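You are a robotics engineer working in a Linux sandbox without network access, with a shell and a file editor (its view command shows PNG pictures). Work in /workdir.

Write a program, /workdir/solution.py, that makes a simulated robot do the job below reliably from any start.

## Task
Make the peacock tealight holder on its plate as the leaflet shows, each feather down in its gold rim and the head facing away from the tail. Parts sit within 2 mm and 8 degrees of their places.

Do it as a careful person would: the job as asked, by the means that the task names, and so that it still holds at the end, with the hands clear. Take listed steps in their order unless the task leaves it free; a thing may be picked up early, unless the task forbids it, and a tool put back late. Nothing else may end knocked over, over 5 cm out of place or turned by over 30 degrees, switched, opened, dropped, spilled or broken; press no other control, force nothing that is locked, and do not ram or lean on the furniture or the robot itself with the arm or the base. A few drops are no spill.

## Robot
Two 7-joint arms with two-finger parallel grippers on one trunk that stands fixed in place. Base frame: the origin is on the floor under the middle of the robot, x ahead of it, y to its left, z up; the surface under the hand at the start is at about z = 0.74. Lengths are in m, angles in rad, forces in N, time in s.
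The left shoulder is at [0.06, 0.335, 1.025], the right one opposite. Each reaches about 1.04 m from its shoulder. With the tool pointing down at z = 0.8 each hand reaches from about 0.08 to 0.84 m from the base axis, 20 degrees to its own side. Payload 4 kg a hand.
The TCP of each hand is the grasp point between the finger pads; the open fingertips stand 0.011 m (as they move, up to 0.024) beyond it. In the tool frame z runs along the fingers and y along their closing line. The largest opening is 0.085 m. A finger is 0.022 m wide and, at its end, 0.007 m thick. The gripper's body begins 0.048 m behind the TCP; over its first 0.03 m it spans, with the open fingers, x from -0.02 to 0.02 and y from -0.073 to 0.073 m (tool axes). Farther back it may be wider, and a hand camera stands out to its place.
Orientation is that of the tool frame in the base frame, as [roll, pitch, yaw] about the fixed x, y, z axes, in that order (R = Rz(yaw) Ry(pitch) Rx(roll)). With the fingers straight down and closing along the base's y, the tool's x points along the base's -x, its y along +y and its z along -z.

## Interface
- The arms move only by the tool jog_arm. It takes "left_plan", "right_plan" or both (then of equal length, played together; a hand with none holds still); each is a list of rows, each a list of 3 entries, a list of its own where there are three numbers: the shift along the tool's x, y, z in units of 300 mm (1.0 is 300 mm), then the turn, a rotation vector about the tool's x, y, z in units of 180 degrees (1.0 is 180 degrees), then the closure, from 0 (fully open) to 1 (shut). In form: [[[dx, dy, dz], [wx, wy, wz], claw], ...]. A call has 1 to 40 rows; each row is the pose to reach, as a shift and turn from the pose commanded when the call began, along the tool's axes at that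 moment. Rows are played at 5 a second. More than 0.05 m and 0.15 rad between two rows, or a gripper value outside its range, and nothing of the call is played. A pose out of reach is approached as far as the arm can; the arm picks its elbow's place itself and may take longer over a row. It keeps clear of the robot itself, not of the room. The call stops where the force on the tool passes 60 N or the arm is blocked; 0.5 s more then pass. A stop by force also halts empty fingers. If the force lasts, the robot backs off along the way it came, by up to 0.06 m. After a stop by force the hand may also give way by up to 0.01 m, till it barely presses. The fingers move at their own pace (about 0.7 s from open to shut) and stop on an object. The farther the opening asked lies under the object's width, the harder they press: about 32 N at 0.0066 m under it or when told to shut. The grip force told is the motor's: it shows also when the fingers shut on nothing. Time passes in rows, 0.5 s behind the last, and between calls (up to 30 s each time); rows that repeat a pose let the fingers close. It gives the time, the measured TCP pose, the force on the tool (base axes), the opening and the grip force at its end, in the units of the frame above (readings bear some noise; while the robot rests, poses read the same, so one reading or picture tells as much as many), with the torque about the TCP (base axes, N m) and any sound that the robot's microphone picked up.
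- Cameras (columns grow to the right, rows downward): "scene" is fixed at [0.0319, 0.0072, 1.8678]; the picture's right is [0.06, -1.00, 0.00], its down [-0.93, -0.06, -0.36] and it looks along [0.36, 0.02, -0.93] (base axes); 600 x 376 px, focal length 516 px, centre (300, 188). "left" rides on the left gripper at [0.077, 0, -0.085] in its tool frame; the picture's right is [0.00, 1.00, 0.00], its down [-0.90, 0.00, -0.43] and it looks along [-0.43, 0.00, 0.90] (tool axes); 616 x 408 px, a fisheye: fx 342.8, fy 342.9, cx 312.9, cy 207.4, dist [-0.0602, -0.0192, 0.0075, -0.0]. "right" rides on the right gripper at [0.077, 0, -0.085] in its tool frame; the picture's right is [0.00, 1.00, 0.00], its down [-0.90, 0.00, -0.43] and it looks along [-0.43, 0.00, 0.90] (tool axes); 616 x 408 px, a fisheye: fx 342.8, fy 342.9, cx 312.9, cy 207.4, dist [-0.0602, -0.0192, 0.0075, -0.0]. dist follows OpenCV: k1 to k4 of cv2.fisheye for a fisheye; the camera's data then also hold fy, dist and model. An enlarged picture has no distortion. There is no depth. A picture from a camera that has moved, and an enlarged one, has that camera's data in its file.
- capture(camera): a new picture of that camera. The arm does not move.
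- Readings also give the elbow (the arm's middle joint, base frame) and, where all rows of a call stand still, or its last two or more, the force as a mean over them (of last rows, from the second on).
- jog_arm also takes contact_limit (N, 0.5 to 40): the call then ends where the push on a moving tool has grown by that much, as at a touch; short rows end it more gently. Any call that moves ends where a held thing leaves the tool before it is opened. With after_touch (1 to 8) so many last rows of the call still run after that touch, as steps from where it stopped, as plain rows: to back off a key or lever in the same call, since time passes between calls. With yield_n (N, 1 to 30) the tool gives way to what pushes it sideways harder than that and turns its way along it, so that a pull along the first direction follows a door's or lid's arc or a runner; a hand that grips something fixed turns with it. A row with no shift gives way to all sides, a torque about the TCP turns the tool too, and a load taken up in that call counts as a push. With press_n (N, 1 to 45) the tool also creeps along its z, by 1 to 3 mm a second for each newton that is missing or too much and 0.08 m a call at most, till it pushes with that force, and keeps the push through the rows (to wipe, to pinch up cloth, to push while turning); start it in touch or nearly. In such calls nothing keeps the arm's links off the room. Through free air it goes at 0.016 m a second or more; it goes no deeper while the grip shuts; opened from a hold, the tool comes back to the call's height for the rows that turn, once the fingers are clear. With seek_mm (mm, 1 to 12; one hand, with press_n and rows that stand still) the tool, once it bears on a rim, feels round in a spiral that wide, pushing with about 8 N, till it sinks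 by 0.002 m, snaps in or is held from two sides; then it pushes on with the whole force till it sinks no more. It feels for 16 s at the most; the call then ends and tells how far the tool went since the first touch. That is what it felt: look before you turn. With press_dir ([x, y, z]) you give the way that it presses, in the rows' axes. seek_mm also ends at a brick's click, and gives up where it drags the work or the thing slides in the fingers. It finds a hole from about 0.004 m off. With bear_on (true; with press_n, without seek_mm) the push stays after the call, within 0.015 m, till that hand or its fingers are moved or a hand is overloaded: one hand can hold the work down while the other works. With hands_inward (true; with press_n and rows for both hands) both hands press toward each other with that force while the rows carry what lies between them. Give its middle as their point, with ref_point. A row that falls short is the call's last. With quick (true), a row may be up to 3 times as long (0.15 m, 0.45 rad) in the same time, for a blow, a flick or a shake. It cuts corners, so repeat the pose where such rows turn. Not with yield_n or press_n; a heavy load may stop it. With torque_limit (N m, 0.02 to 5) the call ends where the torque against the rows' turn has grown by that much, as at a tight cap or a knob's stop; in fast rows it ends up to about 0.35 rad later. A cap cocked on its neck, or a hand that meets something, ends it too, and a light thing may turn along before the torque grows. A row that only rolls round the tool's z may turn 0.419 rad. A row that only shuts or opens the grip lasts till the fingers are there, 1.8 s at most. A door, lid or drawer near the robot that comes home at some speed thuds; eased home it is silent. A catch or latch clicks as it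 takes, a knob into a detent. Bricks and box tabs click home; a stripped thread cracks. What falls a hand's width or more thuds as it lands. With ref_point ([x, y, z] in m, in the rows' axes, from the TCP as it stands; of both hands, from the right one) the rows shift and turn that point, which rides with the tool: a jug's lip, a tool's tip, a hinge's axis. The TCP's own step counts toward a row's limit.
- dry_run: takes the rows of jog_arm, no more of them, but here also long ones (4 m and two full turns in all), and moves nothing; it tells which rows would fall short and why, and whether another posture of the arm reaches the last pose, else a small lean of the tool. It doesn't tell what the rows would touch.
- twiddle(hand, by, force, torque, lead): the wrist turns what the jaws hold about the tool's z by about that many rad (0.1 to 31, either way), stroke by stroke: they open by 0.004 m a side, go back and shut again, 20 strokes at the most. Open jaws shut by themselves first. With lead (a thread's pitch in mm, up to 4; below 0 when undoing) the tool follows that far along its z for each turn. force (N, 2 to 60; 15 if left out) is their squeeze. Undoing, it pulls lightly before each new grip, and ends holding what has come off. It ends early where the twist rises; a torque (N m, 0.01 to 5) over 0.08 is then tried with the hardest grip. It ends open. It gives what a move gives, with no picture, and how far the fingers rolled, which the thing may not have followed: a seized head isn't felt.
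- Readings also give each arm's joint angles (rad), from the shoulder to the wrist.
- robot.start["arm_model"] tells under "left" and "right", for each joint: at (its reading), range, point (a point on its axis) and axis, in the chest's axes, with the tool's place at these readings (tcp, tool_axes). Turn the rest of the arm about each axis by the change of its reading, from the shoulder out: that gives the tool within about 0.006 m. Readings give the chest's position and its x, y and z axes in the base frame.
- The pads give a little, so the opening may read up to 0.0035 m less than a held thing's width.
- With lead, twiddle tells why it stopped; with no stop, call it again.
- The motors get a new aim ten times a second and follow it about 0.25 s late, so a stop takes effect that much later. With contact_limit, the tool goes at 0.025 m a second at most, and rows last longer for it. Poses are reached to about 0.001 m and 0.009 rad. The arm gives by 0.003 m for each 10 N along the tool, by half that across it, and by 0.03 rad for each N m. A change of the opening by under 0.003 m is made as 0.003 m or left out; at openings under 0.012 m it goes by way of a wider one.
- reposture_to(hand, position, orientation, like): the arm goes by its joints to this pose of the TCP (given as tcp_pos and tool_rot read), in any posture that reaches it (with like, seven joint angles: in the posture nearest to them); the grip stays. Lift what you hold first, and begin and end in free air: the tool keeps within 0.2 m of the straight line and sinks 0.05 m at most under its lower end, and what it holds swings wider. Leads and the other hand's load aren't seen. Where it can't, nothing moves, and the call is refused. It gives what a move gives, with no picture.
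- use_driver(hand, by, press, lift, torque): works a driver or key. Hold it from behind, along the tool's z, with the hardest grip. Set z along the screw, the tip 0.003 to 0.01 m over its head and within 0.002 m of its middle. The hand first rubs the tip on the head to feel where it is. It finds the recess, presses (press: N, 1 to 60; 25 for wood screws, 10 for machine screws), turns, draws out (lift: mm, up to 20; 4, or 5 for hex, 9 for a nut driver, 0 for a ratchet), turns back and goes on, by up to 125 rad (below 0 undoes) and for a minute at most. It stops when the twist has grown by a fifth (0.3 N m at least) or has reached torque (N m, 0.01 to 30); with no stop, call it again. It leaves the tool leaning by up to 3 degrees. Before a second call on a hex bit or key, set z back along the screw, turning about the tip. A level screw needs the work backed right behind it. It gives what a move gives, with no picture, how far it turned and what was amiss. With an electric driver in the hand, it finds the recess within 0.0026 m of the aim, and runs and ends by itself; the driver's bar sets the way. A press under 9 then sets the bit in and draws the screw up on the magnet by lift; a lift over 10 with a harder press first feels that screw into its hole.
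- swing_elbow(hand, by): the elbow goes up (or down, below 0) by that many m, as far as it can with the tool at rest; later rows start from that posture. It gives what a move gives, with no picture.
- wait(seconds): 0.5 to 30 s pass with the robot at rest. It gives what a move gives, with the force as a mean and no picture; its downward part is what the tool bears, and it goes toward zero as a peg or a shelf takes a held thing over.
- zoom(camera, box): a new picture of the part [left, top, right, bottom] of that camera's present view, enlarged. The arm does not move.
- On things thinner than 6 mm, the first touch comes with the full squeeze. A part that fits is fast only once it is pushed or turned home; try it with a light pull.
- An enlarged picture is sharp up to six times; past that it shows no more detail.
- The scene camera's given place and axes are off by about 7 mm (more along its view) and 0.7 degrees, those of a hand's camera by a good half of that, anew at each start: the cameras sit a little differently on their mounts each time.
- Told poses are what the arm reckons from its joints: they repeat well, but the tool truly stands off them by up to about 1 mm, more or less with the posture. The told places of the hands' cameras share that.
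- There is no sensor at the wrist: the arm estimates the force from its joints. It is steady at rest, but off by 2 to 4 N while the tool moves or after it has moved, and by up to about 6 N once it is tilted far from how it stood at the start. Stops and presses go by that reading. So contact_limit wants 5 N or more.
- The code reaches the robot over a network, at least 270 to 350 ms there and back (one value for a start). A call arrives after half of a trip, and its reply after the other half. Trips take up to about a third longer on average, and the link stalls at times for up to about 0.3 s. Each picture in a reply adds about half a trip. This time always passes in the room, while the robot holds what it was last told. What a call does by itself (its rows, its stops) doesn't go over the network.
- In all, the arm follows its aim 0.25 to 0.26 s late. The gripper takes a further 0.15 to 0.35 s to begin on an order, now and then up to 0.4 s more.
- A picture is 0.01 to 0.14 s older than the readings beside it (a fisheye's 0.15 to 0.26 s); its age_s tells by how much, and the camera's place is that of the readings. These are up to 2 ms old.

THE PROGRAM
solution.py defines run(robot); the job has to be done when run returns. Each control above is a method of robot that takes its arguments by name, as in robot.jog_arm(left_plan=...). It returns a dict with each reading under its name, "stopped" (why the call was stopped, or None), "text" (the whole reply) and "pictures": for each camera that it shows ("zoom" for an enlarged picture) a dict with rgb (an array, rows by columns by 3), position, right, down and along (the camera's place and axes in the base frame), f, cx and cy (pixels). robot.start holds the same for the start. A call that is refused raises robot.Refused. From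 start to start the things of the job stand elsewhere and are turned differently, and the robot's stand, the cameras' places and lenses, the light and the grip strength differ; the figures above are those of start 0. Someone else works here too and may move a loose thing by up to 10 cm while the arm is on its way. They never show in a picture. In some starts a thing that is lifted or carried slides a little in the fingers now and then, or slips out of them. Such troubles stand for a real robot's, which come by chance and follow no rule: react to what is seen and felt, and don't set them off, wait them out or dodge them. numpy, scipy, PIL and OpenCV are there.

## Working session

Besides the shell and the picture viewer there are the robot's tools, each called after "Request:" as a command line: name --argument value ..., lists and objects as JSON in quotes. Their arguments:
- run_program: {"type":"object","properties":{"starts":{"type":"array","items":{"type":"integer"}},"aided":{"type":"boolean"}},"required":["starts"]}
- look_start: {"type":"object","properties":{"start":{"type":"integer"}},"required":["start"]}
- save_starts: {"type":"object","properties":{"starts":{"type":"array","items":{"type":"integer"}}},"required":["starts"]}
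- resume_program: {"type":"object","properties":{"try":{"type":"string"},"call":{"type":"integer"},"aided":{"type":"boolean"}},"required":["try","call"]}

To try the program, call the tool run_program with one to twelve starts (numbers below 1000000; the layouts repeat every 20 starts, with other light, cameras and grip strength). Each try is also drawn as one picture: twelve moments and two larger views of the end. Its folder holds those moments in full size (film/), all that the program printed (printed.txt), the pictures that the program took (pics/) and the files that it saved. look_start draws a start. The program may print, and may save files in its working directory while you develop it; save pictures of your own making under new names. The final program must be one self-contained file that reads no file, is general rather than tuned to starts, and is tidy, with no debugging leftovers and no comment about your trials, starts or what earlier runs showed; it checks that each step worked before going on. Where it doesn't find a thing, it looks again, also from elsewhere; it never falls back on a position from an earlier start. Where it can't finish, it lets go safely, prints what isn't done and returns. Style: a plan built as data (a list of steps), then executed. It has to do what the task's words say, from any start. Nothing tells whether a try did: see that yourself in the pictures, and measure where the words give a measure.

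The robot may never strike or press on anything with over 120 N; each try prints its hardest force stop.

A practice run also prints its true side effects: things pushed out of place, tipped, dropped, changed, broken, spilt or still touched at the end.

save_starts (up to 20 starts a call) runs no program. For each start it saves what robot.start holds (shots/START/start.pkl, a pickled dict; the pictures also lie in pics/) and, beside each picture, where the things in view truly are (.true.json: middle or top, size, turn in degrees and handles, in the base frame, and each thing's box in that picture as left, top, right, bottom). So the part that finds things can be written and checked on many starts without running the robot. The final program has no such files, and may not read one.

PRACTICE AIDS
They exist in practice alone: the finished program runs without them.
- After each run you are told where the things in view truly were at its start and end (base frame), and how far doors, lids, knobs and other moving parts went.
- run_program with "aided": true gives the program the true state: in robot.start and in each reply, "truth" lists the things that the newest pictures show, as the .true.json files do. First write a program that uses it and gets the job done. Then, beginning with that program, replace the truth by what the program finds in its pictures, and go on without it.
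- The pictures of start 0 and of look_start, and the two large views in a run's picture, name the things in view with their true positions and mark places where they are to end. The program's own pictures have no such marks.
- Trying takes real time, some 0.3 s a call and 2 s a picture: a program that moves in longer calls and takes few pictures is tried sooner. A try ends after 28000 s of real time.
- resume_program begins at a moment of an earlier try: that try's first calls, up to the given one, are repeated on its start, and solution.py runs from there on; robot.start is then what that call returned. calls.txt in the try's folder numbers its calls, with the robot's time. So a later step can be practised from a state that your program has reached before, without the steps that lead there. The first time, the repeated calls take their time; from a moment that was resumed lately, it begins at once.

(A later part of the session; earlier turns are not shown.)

```bash
cd /workdir; cat src/20_shapes.py
```

```text
# ---------------------------------------------------------------- shapes

def around(points, flat):
    """Evenly spaced points, with their tangents, along those points that make the hull of a flat image of them."""
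    corners = points[cv2.convexHull(flat.astype(np.float32), returnPoints=False)[:, 0]]
    sides = np.roll(corners, -1, 0) - corners
    ends = np.cumsum(np.linalg.norm(sides, axis=1))
    stops = np.arange(0.4 * MM, ends[-1], 0.8 * MM)
    side = np.searchsorted(ends, stops)
    return corners[side] + sides[side] - unit(sides[side]) * (ends[side] - stops)[:, None], unit(sides[side])


class Solid:
    """A union of convex pieces, seen by its silhouette."""

    def __init__(self, *pieces):
        self.pieces = pieces
        self.points = np.vstack(pieces)

    def outline(self, view, T):
        """Points of the silhouette with a tangent and an outward direction, in the solid's frame."""
        cover = view.cover([moved(T, piece) for piece in self.pieces])
        found = []
        for piece in self.pieces:
            points, tangents = around(piece, view.project(moved(T, piece)))
            found.append(np.stack([points, tangents, points - piece.mean(0)]))
        points, tangents, outward = np.concatenate(found, 1)
        pixels, normals = view.across(T, points, tangents, outward)
        free = ~sample(cover, pixels + 2.0 * normals)
        return points[free], tangents[free], outward[free]


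class Edges:
    """Sharp edges; with walls, only those whose wall faces away from the camera are used."""

    def __init__(self, points, tangents, outward, walls):
        self.points, self.tangents, self.outward, self.walls = points, tangents, outward, walls

    def outline(self, view, T):
        away = ((self.points - moved(inv(T), view.eye)) * self.outward).sum(1) > 2 * MM
        used = away | (not self.walls)
        return self.points[used], self.tangents[used], self.outward[used]


@dataclass
class Sunk:
    """A shape of which only what stands above a level can be seen."""
    shape: Solid
    level: float

    def outline(self, view, T):
        outline = self.shape.outline(view, T)
        return [values[moved(T, outline[0])[:, 2] > self.level] for values in outline]


@dataclass
class Squeezed:
    """A soft shape, pressed by a matrix that works in its own frame."""
    shape: Solid
    matrix: np.ndarray

    def outline(self, view, T):
        points, tangents, outward = self.shape.outline(view, T @ self.matrix)
        return moved(self.matrix, points), tangents, outward


def teardrop(radius, tip_radius, length, z, n=32):
    return np.vstack([circle(radius, z, 0, n), circle(tip_radius, z, length, n)])


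def feather_shape(radius, length):
    """Origin under the gem, x toward the tip, z through the gem."""
    layers = ((0.7, 0.0), (0.0, 0.9), (0.0, 10.3), (1.35, 11.8))
    return Solid(np.vstack([teardrop(radius - cut, 2.5 - cut, length, z) for cut, z in layers]) * MM)


def feather_face(radius, length):
    """The edges of a feather's top and of its gem."""
    loops = (teardrop(radius, 2.5, length, 10.3) * MM, circle(0.355 * radius, 11.9) * MM)
    points, tangents = np.concatenate([around(loop, loop[:, :2]) for loop in loops], 1)
    return Edges(points, tangents, np.cross(tangents, UP), walls=False)


def bangle_shape():
    section = ((30.0, 0), (31.1, 2.5), (31.1, 7.5), (30.0, 10), (27.3, 10), (26.6, 8.7), (26.6, 1.3), (27.3, 0))
    cuts = np.stack([circle(r, z, n=40) for r, z in section], 1) * MM
    return Solid(*[np.vstack([cuts[i - 1], cuts[i]]) for i in range(len(cuts))])


def cylinder(radius, height, n=48):
    return np.vstack([circle(radius, 0, n=n), circle(radius, height, n=n)]) * MM


def head_shape():
    """The blue body; origin under the tenon, x toward the beak."""
    sections = ((0.0, 12.6, 9.0, 0), (0.7, 23.8, 11.0, 1), (-0.1, 32.3, 9.3, -11), (-3.1, 44.5, 6.2, -8),
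                (-4.1, 55.3, 5.7, 7), (-1.1, 64.4, 5.7, 40), (5.1, 67.4, 4.7, 84), (8.9, 65.3, 3.7, 128))
    cuts = [moved(shift(x, 0, z) @ turn("y", lean * DEG), circle(r, n=20)) * MM for x, z, r, lean in sections]
    return Solid(*[np.vstack(pair) for pair in zip(cuts, cuts[1:])])


def annulus(outer, inner, z):
    outward = circle(1.0, n=120)
    return Edges(np.vstack([outward * radius + UP * z for radius in (outer, inner)]) * MM,
                 np.cross(UP, np.vstack([outward, outward])), np.vstack([outward, -outward]), walls=False)


def drum(radius, height):
    """The whole top edge of a cylinder, and the side of its foot that faces the camera."""
    ring = circle(1.0, n=100)
    outward = np.vstack([ring, -ring, -ring])
    return Edges(np.vstack([circle(radius, z, n=100) for z in (height, height, 0.3)]) * MM,
                 np.cross(UP, outward), outward, walls=True)


@dataclass(frozen=True)
class Hold:
    """A way to pinch a part: the closing line, the width across it, and the line along which the pads bear."""
    axis: np.ndarray
    width: float
    line: np.ndarray
    cost: float = 0.0
    fussy: float = 0.0      # the cost of each degree by which the tool comes at it from off that line


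def hold(angle, width, low, high, cost=0.0, x=0.0, y=0.0):
    """A hold from the side through the point x, y; the closing line is turned by angle from the part's y."""
    heights = np.arange(low, high + 0.1)
    return Hold(turn("z", angle * DEG)[:3, 1], width * MM, lattice((x,), (y,), heights) * MM, cost)


@dataclass(frozen=True, eq=False)
class Kind:
    """One sort of part."""
    name: str
    form: str               # "feather", "round" or "head"
    colour: str
    shape: Solid            # what a camera sees in that colour
    body: np.ndarray        # points whose hull is the whole part
    holds: tuple = ()
    detail: tuple = None    # edges and their colour, where these show better than the silhouette
    gaps: tuple = (3.5 * MM, 2 * MM)    # left between each open pad and the part, with much and with little room
    is_ring: bool = False
    face: Edges = None      # edges that show it exactly from above, wherever it lies

    @cached_property
    def middle(self):
        return (self.body.min(0) + self.body.max(0)) / 2

    @cached_property
    def radius(self):
        return float(np.linalg.norm(self.body - self.middle, axis=1).max())

    @property
    def outline(self):
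        return self.detail or (self.shape, self.colour)

    @property
    def pieces(self):
        """Convex pieces that cover the whole part."""
        return self.shape.pieces if self.is_ring else [self.body]


def feather(name, colour, radius, length):
    shape = feather_shape(radius, length)
    holds = [hold(angle, 2 * radius, 1, 10, abs(angle) / 15) for angle in (0, -10, 10, -19, 19)]
    holds.append(hold(90, radius + length + 2.5, 1, 10, 5.0, x=(length + 2.5 - radius) / 2))
    for way in (np.array([-0.45, side * 0.89, 0]) for side in (1, -1)):
        line = (way * np.arange(-radius, radius)[:, None] + UP * 6) * MM
        holds.append(Hold(UP, 12.5 * MM, line, 2.0, fussy=0.5))
    return Kind(name, "feather", colour, shape, shape.points, tuple(holds), face=feather_face(radius, length))


def bangle(name, colour):
    holds = tuple(hold(angle, 62.4, 1, 9) for angle in range(0, 180, 15))
    return Kind(name, "round", colour, bangle_shape(), cylinder(31, 10), holds, gaps=(4 * MM, 2.5 * MM), is_ring=True)


def round_part(name, colour, shape, radius, height, detail=None):
    holds = tuple(hold(angle, 2 * radius, 1, height - 1) for angle in range(0, 180, 15))
    return Kind(name, "round", colour, shape, cylinder(radius, height), holds, detail)


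GREEN = feather("small green feather", "green", 8.0, 12.9)
TEAL = feather("large teal feather", "teal", 12.0, 20.9)
BLUE = feather("large blue feather", "blue", 12.0, 20.9)
PURPLE_BANGLE = bangle("purple bangle", "purple")
GOLD_BANGLE = bangle("gold bangle", "gold")
BANGLE_WALL = tuple(hold(angle, 7, 1, 9, x=-27.6 * np.sin(angle * DEG), y=27.6 * np.cos(angle * DEG))
                    for angle in range(0, 360, 15))
CUP = round_part("candle cup", "gold",
                 Solid(np.vstack([circle(r, z, n=48) for r, z in ((21.4, 0), (22.2, 1.2), (22.3, 20.5))]) * MM),
                 22.4, 20.5, (annulus(22.3, 20.4, 20.5), "shine"))
TEALIGHT = round_part("tealight", "white", Solid(circle(18.8, 15.6, n=48) * MM), 19, 16, (drum(19, 16), "any"))
TENON = lattice((-6.5, 6.5), (-4.5, 4.5), (0, 12.6)) * MM
CREST = np.array([(-6, 0, 79), (0.6, 0, 81), (7, 0, 79), (16.5, 0, 62)]) * MM
HEAD = Kind("peacock head", "head", "blue", head_shape(), np.vstack([head_shape().points, TENON, CREST]),
            tuple(hold(angle, 22, 19, 29, abs(angle) / 45, x=0.6) for angle in range(-75, 91, 15)), gaps=(9 * MM, 3.5 * MM))
STAND = Kind("wooden stand", "round", "wood", None, cylinder(15, 12))
PARTS = (GREEN, TEAL, BLUE, PURPLE_BANGLE, GOLD_BANGLE, CUP, TEALIGHT, HEAD)

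# The plate's frame: origin on its top under the post's axis, x toward the tail.
PLATE_THICKNESS, MAT_THICKNESS = 12 * MM, 11 * MM
RIM_TOP, POST_TOP, SOCKET_TOP = 3 * MM, 30 * MM, 11.1 * MM
POST_FLOOR, CUP_FLOOR, CUP_HEIGHT = 20.7 * MM, 14.3 * MM, 20.5 * MM
POST = cylinder(26, 30)
INNER_RIMS = [turn("z", a * DEG) @ shift(66 * MM) @ turn("z", np.pi) for a in (-76, -38, 0, 38, 76)]
OUTER_RIMS = [turn("z", a * DEG) @ shift(104 * MM) @ turn("z", np.pi) for a in range(-90, 91, 30)]
RIMS = [(T, 9.5 * MM, 12.9 * MM) for T in INNER_RIMS] + [(T, 13.5 * MM, 20.9 * MM) for T in OUTER_RIMS]
RIM_WALL = 1.45 * MM
SOCKET = shift(-62 * MM) @ turn("z", np.pi)
SOCKET_HOLE, SOCKET_WALL = np.array([7.5, 5.5]) * MM, 3.7 * MM


def plate_outline():
    arc = np.linspace(-98, 98, 40) * DEG
    return np.vstack([125 * np.c_[np.cos(arc), np.sin(arc), 0 * arc], circle(20, 0, -70)]) * MM


def plate_fittings():
    """The gold rims, the post and the socket as convex bodies."""
    rims = [moved(T, np.vstack([teardrop(r + RIM_WALL, 4 * MM + RIM_WALL, length, z) for z in (0, RIM_TOP)]))
            for T, r, length in RIMS]
    x, y = SOCKET_HOLE + SOCKET_WALL
    return rims + [POST, moved(SOCKET, lattice((-x, x), (-y, y), (0, SOCKET_TOP)))]


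def plate_edges():
    """The top edges of the gold rims, the post and the socket."""
    points, outward = [], []
    for T, radius, length in RIMS:
        taper = np.arcsin((radius - 4 * MM) / length)
        normals = circle(1.0, n=int(radius / MM * 3))
        tip = (normals[:, :1] > np.sin(taper))
        wall = np.where(tip, normals * 4 * MM + (length, 0, 0), normals * radius)
        for side, share in product((1, -1), np.linspace(0.1, 0.9, int(length / MM / 2.2))):
            normal = np.array([np.sin(taper), side * np.cos(taper), 0])
            normals = np.vstack([normals, normal])
            wall = np.vstack([wall, normal * (radius + (4 * MM - radius) * share) + (length * share, 0, 0)])
        points += [moved(T, wall + normals * out + UP * RIM_TOP) for out in (0, RIM_WALL)]
        outward += [sign * normals @ T[:3, :3].T for sign in (-1, 1)]
    points.append(circle(25 * MM, POST_TOP, n=72))
    outward.append(circle(1.0, n=72))
    for (wall, sign), axis, side in product(((0, -1), (SOCKET_WALL, 1)), (0, 1), (1, -1)):
        along = np.eye(3)[1 - axis] * (SOCKET_HOLE[1 - axis] + wall) * np.linspace(-0.8, 0.8, 12)[:, None]
        normal = np.eye(3)[axis] * side
        points.append(moved(SOCKET, along + normal * (SOCKET_HOLE[axis] + wall) + UP * SOCKET_TOP))
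        outward.append(np.tile(sign * SOCKET[:3, :3] @ normal, (12, 1)))
    outward = np.vstack(outward)
    return Edges(np.vstack(points), np.cross(UP, outward), outward, walls=True)


PLATE_OUTLINE, PLATE_FITTINGS, PLATE_EDGES = plate_outline(), plate_fittings(), plate_edges()

# The gripper, in the tool frame.
FULL_OPENING, PAD_HALF_WIDTH, PAD_THICKNESS = 0.0853, 11 * MM, 7.5 * MM


def fingertip(opening):
    """How far the fingertips stand beyond the TCP; they swing on links as they close."""
    link, spread = 0.05715, 0.037
    return 0.0107 + np.sqrt(link ** 2 - (spread - (FULL_OPENING - opening) / 2) ** 2) - np.sqrt(link ** 2 - spread ** 2)


def gripper_bodies(opening):
    """Convex bodies that cover the fingers, their links and the palm."""
    tip, bodies = fingertip(opening), [lattice((-0.022, 0.022), (-0.05, 0.05), (-0.046, -0.085))]
    pad = ((11, 0, 0), (11, 7.5, 0), (8, 14, 11), (8, 16, 38), (11, 0, 38))
    link = ((12, -2, 36), (15, 33, 38), (15, 35, 55), (20, -12, 50))
    for side in (1, -1):
        pad_points, link_points = (np.array([(s * x * MM, side * (opening / 2 + y * MM), tip - back * MM)
                                             for x, y, back in corners for s in (1, -1)]) for corners in (pad, link))
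        root = lattice((-0.02, 0.02), (side * 0.005, side * 0.073), (-0.08,))
        bodies += [pad_points, np.vstack([link_points, root])]
    return bodies


def pad_edges(opening):
    """The inner edges and the ends of the pads that the hand camera sees against the room."""
    tip, x = fingertip(opening), PAD_HALF_WIDTH
    share = np.linspace(0, 1, 16)[:, None]
    lines = []
    for side in (1, -1):
        y = side * (opening / 2 - 0.2 * MM)
        lines += [((-x, y, tip - 5 * MM), (-x, y, tip - 30 * MM), (0, -side, 0)),
                  ((-7 * MM, y, tip), (7 * MM, y, tip), (0, 0, 1)),
                  ((x - 1.2 * MM, y + side * 1.5 * MM, tip - 0.6 * MM),
                   (x - 1.2 * MM, y + side * 5.5 * MM, tip - 0.6 * MM), (0, 0, 1))]
    a, b, out = (np.array(column, float)[:, None] for column in zip(*lines))
    return Edges(*[v.reshape(-1, 3) for v in (a + (b - a) * share, unit(b - a) + 0 * share, out + 0 * share)], walls=False)


def finger_points(width, gap):
    """Points on the fingers' ends, from where they stand gap off a part to where they have closed on it."""
    tip, points = fingertip(width), []
    for back, half, thickness in ((0, 9, 7.5), (2.5, 11, 7.5), (7, 11, 8), (11, 10, 14), (18, 11, 14), (26, 11, 15)):
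        xs = np.linspace(-half, half, 6 if back < 1 else 2) * MM
        ys = width / 2 + np.linspace(0.7 * MM, gap + thickness * MM, 4)
        points.append(lattice(xs, np.r_[ys, -ys], (tip - back * MM,)))
    return np.vstack(points)


def hand_points(opening):
    """Points on the rest of the gripper, its camera, the box across from that, and the wrist, with a margin."""
    tip, links = fingertip(opening), opening / 2 + np.array([0, 12, 24, 34]) * MM
    points = [lattice((-0.015, 0, 0.015), np.r_[links, -links], (tip - 0.038, tip - 0.052)),
              lattice((-0.02, 0, 0.02), np.linspace(-0.07, 0.07, 11), (-0.062, -0.078)),
              lattice((-0.02, 0, 0.02), np.linspace(-0.036, 0.036, 7), (-0.046,)),
              lattice(np.linspace(0.05, 0.098, 5), (-0.022, -0.007, 0.007, 0.022), (-0.074, -0.09, -0.11)),
              lattice((-0.03, -0.042, -0.054), (-0.017, -0.006, 0.006, 0.017), (-0.081, -0.094, -0.107, -0.12)),
              lattice((0.055, 0.08), np.linspace(-0.048, 0.048, 7), (-0.135, -0.16))]
    rings = ((0.04, 0.095), (0.04, 0.115), (0.05, 0.14), (0.05, 0.18), (0.05, 0.22), (0.055, 0.26), (0.065, 0.31), (0.065, 0.35))
    return np.vstack(points + [circle(radius, -back, n=20) for radius, back in rings])
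```

```bash
cd /workdir; cat src/80_builder.py
```

```text
# ---------------------------------------------------------------- doing the work

LOOKOUT_HEIGHT = 1.09
PARKING = {"left": (0.33, 0.52), "right": (0.33, -0.58)}
LOOKOUTS = {"left": ((0.30, 0.33), (0.52, 0.33), (0.52, 0.06), (0.30, 0.06)),
            "right": ((0.30, -0.44), (0.52, -0.44), (0.52, -0.18), (0.30, -0.18))}
TOUCH = 7.0             # N
SQUEEZE = 9 * MM        # how far under a part's width the fingers are told to close
ATTEMPTS = 16


class Builder:
    """Moves one arm at a time while the other is parked."""

    def __init__(self, robot):
        self.arms = [Arm(robot, side) for side in ("left", "right")]
        self.world = World()
        self.picks = defaultdict(list)  # slot -> the tool's poses at which a part was taken for it
        self.puzzles = []               # the arm and the spot of each close look that told nothing

    # ---- moving

    def travel(self, arm, goal):
        for other in self.arms:
            if other is not arm:
                self.park(other)
        self.arm = arm
        self.follow(arm, goal)

    def park(self, arm):
        x, y = PARKING[arm.side]
        goal = tool_down((x, max(y, arm.chain.wall + 0.08), LOOKOUT_HEIGHT), -np.sign(y) * np.pi / 2)
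        if span(arm.aim[:3, 3] - goal[:3, 3]) > 0.01:
            self.follow(arm, goal)

    def follow(self, arm, goal):
        """Takes the arm to the pose; where that fails, the next try goes another way or to another pose."""
        try:
            for T, joints in route(arm, goal, self.world.relief()):
                if not (arm.glide(T) if joints is None else arm.hop(T, joints)):
                    raise Trouble(f"the {arm.side} arm was stopped on its way: {arm.stopped or 'it fell short'}")
            arm.snags = 0
        except Trouble:
            self.check_load(arm)
            arm.snags += 1
            arm.chain.shunned += [joints for joints in [arm.chain.solve(goal)] if joints is not None]
            arm.raise_elbow()
            raise

    def by_turn(self):
        """The arms, the one at work first."""
        return sorted(self.arms, key=lambda arm: arm is not self.arm)

    # ---- getting to know the table

    def look_around(self):
        """Wide views of the whole table."""
        views = []
        for arm in self.by_turn():
            for x, y in LOOKOUTS[arm.side]:
                poses = (tool_down((x, y, LOOKOUT_HEIGHT), np.pi + swing) for swing in (0, 0.3, -0.3, 0.6, -0.6))
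                lookout = next(filter(arm.chain.reaches, poses), None)
                if lookout is not None:
                    self.travel(arm, lookout)
                    arm.set_opening(FULL_OPENING)
                    views.append(arm.look())
        return views

    def survey(self, views):
        """Finds the furniture, the plate and the loose things anew."""
        world = self.world
        world.find_furniture(views)
        for arm in self.arms:
            arm.chain.wall = moved(world.mat, (0, -MAT_HALF[1] - WALL_BEYOND_MAT, 0))[1]
        if not world.find_plate(views):
            raise Trouble("the plate was not found")
        world.things = [thing for thing in world.things if thing.pose is not None]
        for view in views:
            world.notice(view)

    def get_ready(self):
        """Surveys the table and calibrates both hand cameras."""
        world = self.world
        for arm in self.arms:
            arm.glide(raised(arm.aim, max(LOOKOUT_HEIGHT - arm.aim[2, 3], 0)))
        views = balanced(self.look_around(), WORK_AREA + UP * world.felt)
        world.find_furniture(views)
        views = balanced(views, moved(world.mat, FELT.points))
        self.survey(views)
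        heights = {arm: self.calibrate(arm) for arm in self.by_turn()}
        world.plate[2, 3] = np.mean(list(heights.values()))
        world.table = world.plate[2, 3] - PLATE_THICKNESS - MAT_THICKNESS
        for arm, height in heights.items():
            arm.lens.lift += world.plate[2, 3] - height
        world.find_furniture(views)
        for thing in [thing for thing in world.things if thing.kind is HEAD]:
            if thing in world.things:
                self.examine(thing)

    def calibrate(self, arm):
        """Calibrates an arm's camera on the plate; gives the height of the plate as that arm has it."""
        world, views = self.world, []
        middle = moved(world.plate, (0.025, 0, 0))
        for side, slant in ((2.0, 0.3), (np.pi, 0.15), (-2.0, 0.3)):
            for T in viewpoints(arm, middle, [(slant, 0.27), (slant, -0.27)], 0.28, world.relief(), side) or []:
                self.travel(arm, T)
                views.append(arm.look(middle, 0.15))
        if len(views) < 4:
            raise Trouble(f"the {arm.side} arm cannot look at the plate")
        plate, misfit = calibrate(arm.lens, views, arm.look(arm.aim[:3, 3], 0.085), world.plate)
        if misfit > 6:
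            raise Trouble("the views of the plate do not agree")
        world.plate = raised(plate, world.plate[2, 3] - plate[2, 3])
        return plate[2, 3]

    def track_plate(self, views, reach=5 * MM, unseen=False, covered=()):
        """Brings the plate's pose up to date; says whether it is about where it was, or unseen if too little of it shows.

        Several views are each corrected to where the plate's edges in them say that they were taken from.
        """
        world, load = self.world, self.arm.load

        def hidden(view):
            held = [moved(view.tool @ load.pose, piece) for piece in load.kind.pieces] if load else []
            return view.gripper() | view.cover([*held, *covered, *world.seated_bodies()], 0.6 * MM / view.cell)

        give = (reach, reach, 2 * MM if len(views) > 1 else 1e-5, 1e-4, 1e-4, reach / 0.7)
        fits = {view: align(PLATE_EDGES, "shine", [view], world.plate, reach, give, hidden, exact=False) for view in views}
        fits = {view: fit for view, fit in fits.items() if fit.expected >= 25}
        if not fits:
            return unseen
        if sum(fit.expected * (fit.support - 0.55) for fit in fits.values()) <= 0:
            return False
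        best = max(fits.values(), key=lambda fit: fit.expected * fit.support).pose
        world.plate = raised(best, world.plate[2, 3] - best[2, 3])
        for view, fit in fits.items():
            error = world.plate @ inv(fit.pose if fit.support > 0.55 else best)
            view.told, view.tool = error @ view.told, error @ view.tool
        return True

    def refind_plate(self, arm):
        """Looks for a plate that has been moved, from above its last place."""
        world = self.world
        for side in (np.pi, np.pi / 2, -np.pi / 2):
            poses = viewpoints(arm, moved(world.plate, (0.025, 0, 0)), [(0.15, 0)], 0.33, world.relief(), side)
            if not poses:
                continue
            self.travel(arm, poses[0])
            wide = arm.look()
            if world.find_plate([wide]) and self.track_plate([arm.look(moved(world.plate, (0.025, 0, 0)), 0.15)], 10 * MM):
                world.things = [thing for thing in world.things if not world.on_plate(thing.place)]
                return
        raise Trouble("the plate was lost from sight")

    def look_closely(self, point, radius, slants=((0.48, 0.26), (0.12, -0.26)), side=None):
        """Views of a spot from two angles, taken by whichever arm can get there.

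        Where such views have told nothing, the next are from another side, and then by the other arm.
        """
        relief, distance = self.world.relief(), max(0.21, 0.13 + 1.4 * radius)
        puzzled = [arm for arm, spot in self.puzzles if span((point - spot)[:2]) < 0.025]
        if puzzled and side is None:
            side = heading(self.arm.aim[:3, 0]) + 2.1
        options = product(((0.0,), (0.3, -0.3, 0.6, -0.6)), self.by_turn())
        for tilts, arm in sorted(options, key=lambda option: puzzled.count(option[1]) // 2):
            poses = viewpoints(arm, point, slants, distance, relief, side, tilts)
            if poses:
                views = []
                for T in poses:
                    self.travel(arm, T)
                    arm.set_opening(FULL_OPENING)
                    views.append(arm.look(point, radius))
                return views
        raise Trouble("a spot cannot be looked at")

    def note_look(self, point, telling):
        if telling:
            self.puzzles = [(arm, spot) for arm, spot in self.puzzles if span((point - spot)[:2]) > 0.025]
        else:
            self.puzzles.append((self.arm, point))

    # ---- finding parts

    def examine(self, thing):
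        """Looks closely at a loose thing; gives what is there, with its pose, or None."""
        world, kind = self.world, thing.kind
        views = self.look_closely(thing.place, kind.radius + (0.04 if thing.pose is None else 0.025))
        found = None
        if thing.pose is not None:
            fit = fit_part(world, kind, views, thing.pose, 3 * MM)
            if fit.support > 0.85 * thing.support:
                found = Thing(kind, moved(fit.pose, kind.middle), fit.pose, support=fit.support)
        if not found and kind.colour in PLATE_COLOURS and world.on_plate(thing.place):
            found = single_out(world, views, thing)
        found = found or identify(world, views, thing)
        world.forget(thing)
        world.notice(self.arm.look())
        self.note_look(thing.place, found)
        if found is None:
            return None
        world.add(found)
        if found.kind.form == "feather":
            T = face_up(found, views)
            if T is None:
                side = heading(found.pose[:3, 2])
                T = face_up(found, self.look_closely(found.place, 0.04, [(0.6, 0)], side))
            if T is None:
                raise Trouble("the side with the gem could not be told")
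            found.pose = T
        elif found.kind.is_ring and found.pose[2, 2] < 0:
            found.pose = turned_over(found.kind, found.pose)
        found.pose = levelled(world, found, views)
        return found

    def find(self, slot):
        """A part for the slot, freshly looked at; it may turn out to be seated already."""
        world, kind = self.world, slot.kind
        for _ in range(2):
            for _ in range(8):
                options = [thing for thing in world.things
                           if thing.kind is kind or thing.pose is None and thing.kind.colour == kind.colour]
                if not options:
                    break
                best = min(options, key=lambda thing: (
                    thing.kind is not kind, not self.is_at(slot, thing), not world.on_plate(thing.place), thing.failures,
                    thing.pose is None and thing.sightings < 2, span(thing.place - self.arm.aim[:3, 3])))
                found = self.is_at(slot, best) and self.inspect(slot, best) or self.examine(best)
                if found and found.kind is kind:
                    found.failures = best.failures
                    return found
            self.search(kind)
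        raise Trouble(f"no {kind.name} was found")

    def search(self, kind):
        """Looks over the whole table and the plate for a part that has got lost."""
        world = self.world
        self.survey(self.look_around())
        self.refind_plate(self.arm)
        world.notice(self.arm.look())
        if kind.colour in PLATE_COLOURS:
            for spot in moved(world.plate, circle(0.05, 15 * MM, n=4)):
                if all(thing.kind is not kind or thing.sightings < 2 and thing.pose is None for thing in world.things):
                    self.examine(Thing(kind, spot))

    def is_at(self, slot, thing):
        return span((thing.place - moved(self.seat(slot), slot.kind.middle))[:2]) < 0.8 * slot.kind.radius

    def examine_neighbours(self, thing):
        for other in list(self.world.things):
            close = span((other.place - thing.place)[:2]) < thing.kind.radius + other.kind.radius + 25 * MM
            if close and other.pose is None and other.kind in PARTS and other in self.world.things:
                found = self.examine(other)
                if found and span(found.place - thing.place) < 3 * MM:      # only a second sighting of the same part
                    self.world.add(thing)

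    # ---- picking up

    def seat(self, slot):
        """Where the slot's part belongs, in the base frame."""
        holder = self.world.seated.get(slot.holder, np.eye(4))
        return self.world.plate @ shift(*holder[:2, 3] / 2) @ slot.seat

    def slot_for(self, kind):
        """The next slot that takes this kind of part."""
        return min((slot for slot in PLAN if slot.kind is kind), key=lambda slot: slot in self.world.seated)

    def target(self, slot):
        """Where the hand has to bring the slot's part."""
        return raised(self.seat(slot), slot.drop)

    def choose_grasp(self, thing, slot, ignoring=()):
        """An arm and a grasp, if possible one that also seats the part; twice None if there is none."""
        relief, seat, options = self.world.relief(thing, *ignoring), self.target(slot), []
        tried = [tool[:3, 2] for tool in self.picks[slot] if span((tool[:3, 3] - thing.place)[:2]) < 0.035]
        hooked = thing.kind.is_ring and span((thing.place - self.world.plate[:3, 3])[:2]) < thing.kind.radius
        holds = BANGLE_WALL if hooked else thing.kind.holds     # squeezed as a whole, it would clamp the post
        seating, moving = grasps(thing, holds, seat, relief, tried)
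        for candidates in (seating[:60], moving):
            for grasp, arm in product(candidates, self.arms):
                if options and grasp.cost > options[0][2].cost + 1:
                    break
                if not can_pick(arm, thing, grasp, relief):
                    continue
                tools = [thing.pose @ grasp.tool]
                if grasp.seats:
                    tools.append(seating_pose(arm, Load(thing.kind, grasp, inv(grasp.settled)), seat, relief))
                if tools[-1] is not None:
                    wrist = [arm.joints[6]] + [arm.chain.solve(T)[6] for T in tools]
                    options.append((grasp.cost + 0.1 * np.abs(np.diff(wrist)).sum() + 0.5 * (arm is not self.arm), arm, grasp))
            if options:
                return min(options, key=lambda option: option[0])[1:]
        return None, None

    def clear_seat(self, slot, thing):
        """Lays aside a loose part that keeps the hand from seating this one; says whether anything seemed to."""
        world, seat = self.world, self.seat(slot)[:3, 3]
        near = [other for other in world.things if other is not thing and other.kind in PARTS
                and span((other.place - seat)[:2]) < 0.08 + other.kind.radius
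                and world.body_of(other)[:, 2].max() > world.plate[2, 3] + RIM_TOP]
        grasp = near and self.choose_grasp(thing, slot, ignoring=near)[1]
        if not (grasp and grasp.seats):
            return False
        other = self.examine(min(near, key=lambda other: span((other.place - seat)[:2]) - other.kind.radius))
        if other:
            self.move_aside(other, *self.choose_grasp(other, self.slot_for(other.kind)))
        return True

    def move_aside(self, thing, arm, grasp):
        if grasp is None:
            self.drag(thing)
        else:
            self.pick(arm, thing, grasp)
            self.lay_down(arm)

    def drag(self, thing):
        """Draws a feather that the fingers cannot get round into the open, with their tips on top of it."""
        for arm in self.by_turn():
            poses = thing.kind.form == "feather" and dragging_poses(arm, thing, self.world)
            if poses:
                self.travel(arm, raised(poses[0], 0.02))
                arm.set_opening(DRAG_OPENING)
                arm.glide(raised(poses[0], -5 * MM), pace=1.5 * MM, contact_limit=5.0)
                way = (poses[1] - poses[0])[:3, 3]
                arm.glide(shift(*way) @ arm.aim, pace=2 * MM, press_n=5.0, press_dir=(-arm.aim[2, :3]).tolist())
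                arm.glide(raised(arm.aim, 0.03), pace=0.01)
                thing.place, thing.pose = thing.place + way, shift(*way) @ thing.pose
                return
        raise Trouble(f"no grasp was found for the {thing.kind.name}")

    def topple(self, thing):
        """Pushes a feather that lies on its flank over, gem up; says whether there was room for that."""
        for arm in self.by_turn():
            poses = toppling_poses(arm, thing, self.world)
            if poses:
                self.travel(arm, raised(poses[0], 0.025))
                arm.set_opening(DRAG_OPENING)
                if arm.glide(poses[0], pace=4 * MM, rest=1, contact_limit=TOUCH):
                    arm.glide(poses[1], pace=2 * MM, contact_limit=TOUCH)
                arm.glide(raised(arm.aim, 0.03), pace=0.01)
                thing.place, thing.pose = thing.place + 0.6 * (poses[1] - poses[0])[:3, 3], None
                return True
        return False

    def nudge(self, thing):
        """Presses down a bangle that has caught on the post's edge."""
        for arm in self.by_turn():
            poses = nudging_poses(arm, thing, self.world.plate, self.world.relief(thing))
            if poses:
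                self.travel(arm, raised(poses[0], 0.02))
                arm.set_opening(DRAG_OPENING)
                arm.glide(poses[0], pace=3 * MM, contact_limit=TOUCH)
                if not arm.glide(poses[1], pace=1 * MM, rest=1, contact_limit=TOUCH):
                    arm.glide(shift(*poses[1][:2, 3] - arm.aim[:2, 3]) @ arm.aim, pace=1 * MM, rest=3, press_n=5.0)
                arm.glide(raised(arm.aim, 0.03), pace=0.01)
                return
        raise Trouble(f"the {thing.kind.name} on the post cannot be reached")

    def pick(self, arm, thing, grasp):
        world, kind, width = self.world, thing.kind, grasp.hold.width
        back = standoff(kind, grasp)
        self.travel(arm, backed(thing.pose @ grasp.tool, back))
        arm.set_opening(width + 2 * grasp.gap)
        fit = fit_part(world, kind, [arm.look(thing.place, kind.radius + 0.015)], thing.pose, 5 * MM, give=SLIDING)
        if fit.support < min(CONVINCING, thing.support / 2):
            raise Trouble(f"the {kind.name} is no longer where it was")
        tool = fit.pose @ grasp.tool
        arm.glide(backed(tool, back - 12 * MM))
        reached = arm.glide(tool, pace=3 * MM, contact_limit=TOUCH)
        if reached:
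            arm.set_opening(max(width - SQUEEZE, 1.5 * MM))
            if arm.stopped:
                arm.settle()
        if not reached or not (arm.gripping and arm.opening < width + 3.5 * MM):
            arm.set_opening(width + 2 * grasp.gap)
            arm.glide(backed(arm.aim, back))
            raise Trouble(f"the fingers did not close on the {kind.name}")
        missed = inv(arm.tcp) @ fit.pose @ grasp.tool
        held = shift(missed[0, 3], 0, missed[2, 3]) @ inv(grasp.settled)
        arm.load = Load(kind, grasp, held, held)
        world.forget(thing)
        if grasp.seats:
            seen = measure_load(arm.load, arm.look(thing.place, 0.06), search=True)
            if seen.support > CERTAIN:
                arm.load.pose = arm.load.taken = seen.pose
        below = world.relief().gap(moved(fit.pose, kind.body), WIDE)
        way = UP + fit.pose[:3, 2] * kind.is_ring       # a leaning bangle is drawn away from what it leans on
        arm.glide(shift(*way / way[2] * (22 * MM - min(below, 0))) @ arm.aim, pace=0.01)
        self.check_load(arm)

    def check_load(self, arm):
        """Makes sure that the hand still holds its part; if not, notes where that fell."""
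        load = arm.load
        if load and (arm.stopped or not arm.gripping):
            arm.settle()
        if load and not arm.gripping:
            arm.load = None
            place = moved(arm.tcp @ load.pose, load.kind.middle)
            self.world.things.append(Thing(load.kind, np.r_[place[:2], self.world.ground(place) + 7 * MM], sightings=2))
            raise Trouble(f"the {load.kind.name} slipped out of the fingers")

    def watch_load(self, arm, slot):
        """Takes a picture round the held part and measures how it sits in the fingers."""
        load = arm.load
        view = arm.look(moved(arm.aim @ load.pose, load.kind.middle), 0.06)
        seen = measure_load(load, view, 0.0 if slot.drop else self.world.plate[2, 3] + slot.entry + 1.5 * MM)
        slid = moved(seen.pose, load.kind.middle) - moved(load.taken, load.kind.middle)
        if seen.support < CONVINCING or abs(slid[0]) > 1 * MM:
            arm.glide(raised(arm.aim, 0.015), pace=0.005)
            self.check_load(arm)
            raise Trouble(f"the {load.kind.name} has moved in the fingers")
        load.pose = seen.pose
        return view

    # ---- putting down

    def line_up(self, arm, slot, height):
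        """Brings the held part to a height over its seat; says whether the plate was seen where it should be."""
        for n, tolerance in enumerate(np.array([0.3, 0.45, 0.55, 0.65, 0.75]) * MM):
            view = self.watch_load(arm, slot)
            if not self.track_plate([view], (2.5 if n else 5) * MM, unseen=n > 0):
                return False
            part, seat = view.tool @ arm.load.pose, self.target(slot)
            if slot.kind.form == "round":
                seat = pose(upright(part)[:3, :3], seat[:3, 3])
            goal = raised(seat, height)
            off = untwist(inv(goal) @ part)
            if span(off[:2]) < tolerance and abs(off[2]) < 1.5 * MM and span(off[3:]) < 1.5 * DEG:
                break
            arm.glide(goal @ inv(part) @ arm.aim, pace=0.01, rest=1)
            self.check_load(arm)
        return True

    def insert(self, arm, slot):
        """Lowers the held part into its seat; says whether it got there."""
        world, depth = self.world, slot.entry - slot.seat[2, 3] - slot.drop
        for _ in range(4):
            tool = seating_pose(arm, arm.load, self.target(slot), world.relief(), -0.5 * MM)
            if tool is None:
                return False
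            self.travel(arm, raised(tool, depth + 25 * MM))
            if not self.line_up(arm, slot, depth + 3 * MM):
                arm.glide(raised(arm.aim, 0.04))
                self.refind_plate(arm)
                continue
            height = (arm.tcp @ arm.load.pose)[2, 3] - self.target(slot)[2, 3]
            arm.glide(raised(arm.aim, -height - 0.3 * MM), pace=1.2 * MM, contact_limit=TOUCH)
            self.check_load(arm)
            if (arm.tcp @ arm.load.pose)[2, 3] - self.target(slot)[2, 3] < max(1.5 * MM, depth - 6 * MM):
                return True
            arm.glide(raised(arm.aim, 0.02), pace=0.005)
        return False

    def let_go(self, arm):
        """Opens the fingers a little and draws them clear; gives the part as a loose thing."""
        load, arm.load = arm.load, None
        T = arm.tcp @ load.pose
        if load.kind.is_ring:
            arm.set_opening(load.grasp.hold.width - 2 * MM, rest=4)     # it springs back round before it falls
        arm.set_opening(load.grasp.hold.width + 2 * load.kind.gaps[-1])
        level = angle_between(T[:3, 2], UP) < 15 * DEG
        if not level:
            arm.glide(drawn_aside(arm.aim), pace=0.004)
        arm.glide(backed(arm.aim, standoff(load.kind, load.grasp)), pace=0.01)
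        thing = Thing(load.kind, moved(T, load.kind.middle), T if level else None, sightings=2)
        self.world.things.append(thing)
        return thing

    def lay_down(self, arm):
        """Lays the held part on the felt, as nearly upright as the hand can, where an arm can take it on."""
        world, kind = self.world, arm.load.kind
        seat = self.seat(self.slot_for(kind))

        def reaches(other, point):
            return any(other.chain.reaches(tool_down(point + 0.03 * UP, side)) for side in (2.0, -2.0))

        spots = free_spots(world, kind, seat[:3, 3])
        placers = [other for other in self.arms if reaches(other, seat[:3, 3])] or self.arms
        handy = [spot for spot in spots if any(reaches(other, spot) for other in placers)]
        tool = laying_pose(arm, handy[:8], world.relief())
        if tool is None:
            tool = laying_pose(arm, spots, world.relief())
        if tool is None:
            raise Trouble(f"no place was found to lay the {kind.name} down")
        self.travel(arm, raised(tool, 0.03))
        arm.glide(raised(tool, 8 * MM), pace=0.005, contact_limit=TOUCH)
        arm.glide(tool, pace=1.5 * MM, contact_limit=TOUCH)
        self.check_load(arm)
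        self.let_go(arm)

    # ---- checking

    def inspect(self, slot, thing=None):
        """Looks at the slot; gives the part that is there, if any, and notes it as seated or as loose."""
        world, kind = self.world, slot.kind
        world.seated.pop(slot, None)
        for _ in range(2):
            views = self.look_closely(moved(self.seat(slot), kind.middle), 0.065)
            if self.track_plate(views, covered=[moved(self.seat(slot), kind.body)]):
                break
            self.refind_plate(self.arm)
        fit = fit_seated(world, slot, views, self.seat(slot))
        found = Thing(kind, moved(fit.pose, kind.middle), fit.pose, support=fit.support)
        if fit.support > CONVINCING and kind.form == "feather":
            found.pose = face_up(found, views)
        telling = fit.support > CONVINCING and found.pose is not None
        self.note_look(self.seat(slot)[:3, 3], telling)
        if not telling:
            return None
        world.forget(thing)
        world.add(found)
        if slot.holds(inv(world.plate) @ found.pose):
            world.forget(found)
            world.seated[slot] = inv(world.plate) @ found.pose
        return found

    def review(self):
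        """Checks that everything seated so far, and not covered by a later part, is still in its place."""
        world = self.world
        self.refind_plate(self.arm)
        views = self.look_closely(moved(world.plate, (0.025, 0, 0.01)), 0.14, ((0.4, 0.2), (0.2, -0.2)))
        self.track_plate(views)
        for slot in list(world.seated):
            covered = any(span((other.seat - slot.seat)[:2, 3]) < 1 * MM and other.seat[2, 3] > slot.seat[2, 3]
                          for other in world.seated)
            if not covered:
                fit = fit_seated(world, slot, views, world.plate @ world.seated[slot])
                if fit.support < CONVINCING or not slot.holds(inv(world.plate) @ fit.pose):
                    self.inspect(slot)

    # ---- one step

    def attempt(self, slot):
        """Takes a part and seats it, or does what makes that possible in the next attempt."""
        thing = self.find(slot)
        if slot in self.world.seated:
            return
        self.examine_neighbours(thing)
        thing.failures += 1
        tilt = angle_between(thing.pose[:3, 2], UP) / DEG
        if slot.kind.is_ring and self.is_at(slot, thing) and tilt < 30 and thing.failures % 4:
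            self.nudge(thing)
            return
        if slot.kind.form == "feather" and 75 < tilt < 105 and thing.failures % 2 and self.topple(thing):
            return
        arm, grasp = self.choose_grasp(thing, slot)
        seats = grasp is not None and grasp.seats
        if not seats and self.clear_seat(slot, thing):
            return
        if grasp is not None:
            self.picks[slot].append(thing.pose @ grasp.tool)
        if not seats:
            self.move_aside(thing, arm, grasp)
            return
        self.pick(arm, thing, grasp)
        if self.insert(arm, slot):
            self.inspect(slot, self.let_go(arm))
        else:
            self.lay_down(arm)
            self.refind_plate(arm)
            self.world.notice(arm.look())

    def free_hands(self):
        """Puts down whatever a hand still holds."""
        for arm in self.arms:
            try:
                self.check_load(arm)
                if arm.load:
                    self.lay_down(arm)
            except Trouble:
                if arm.load:
                    drop = self.world.relief().gap(moved(arm.tcp, arm.extent()), NEAR)
                    arm.glide(raised(arm.aim, -drop), pace=0.004, contact_limit=TOUCH)
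                    self.let_go(arm)
```

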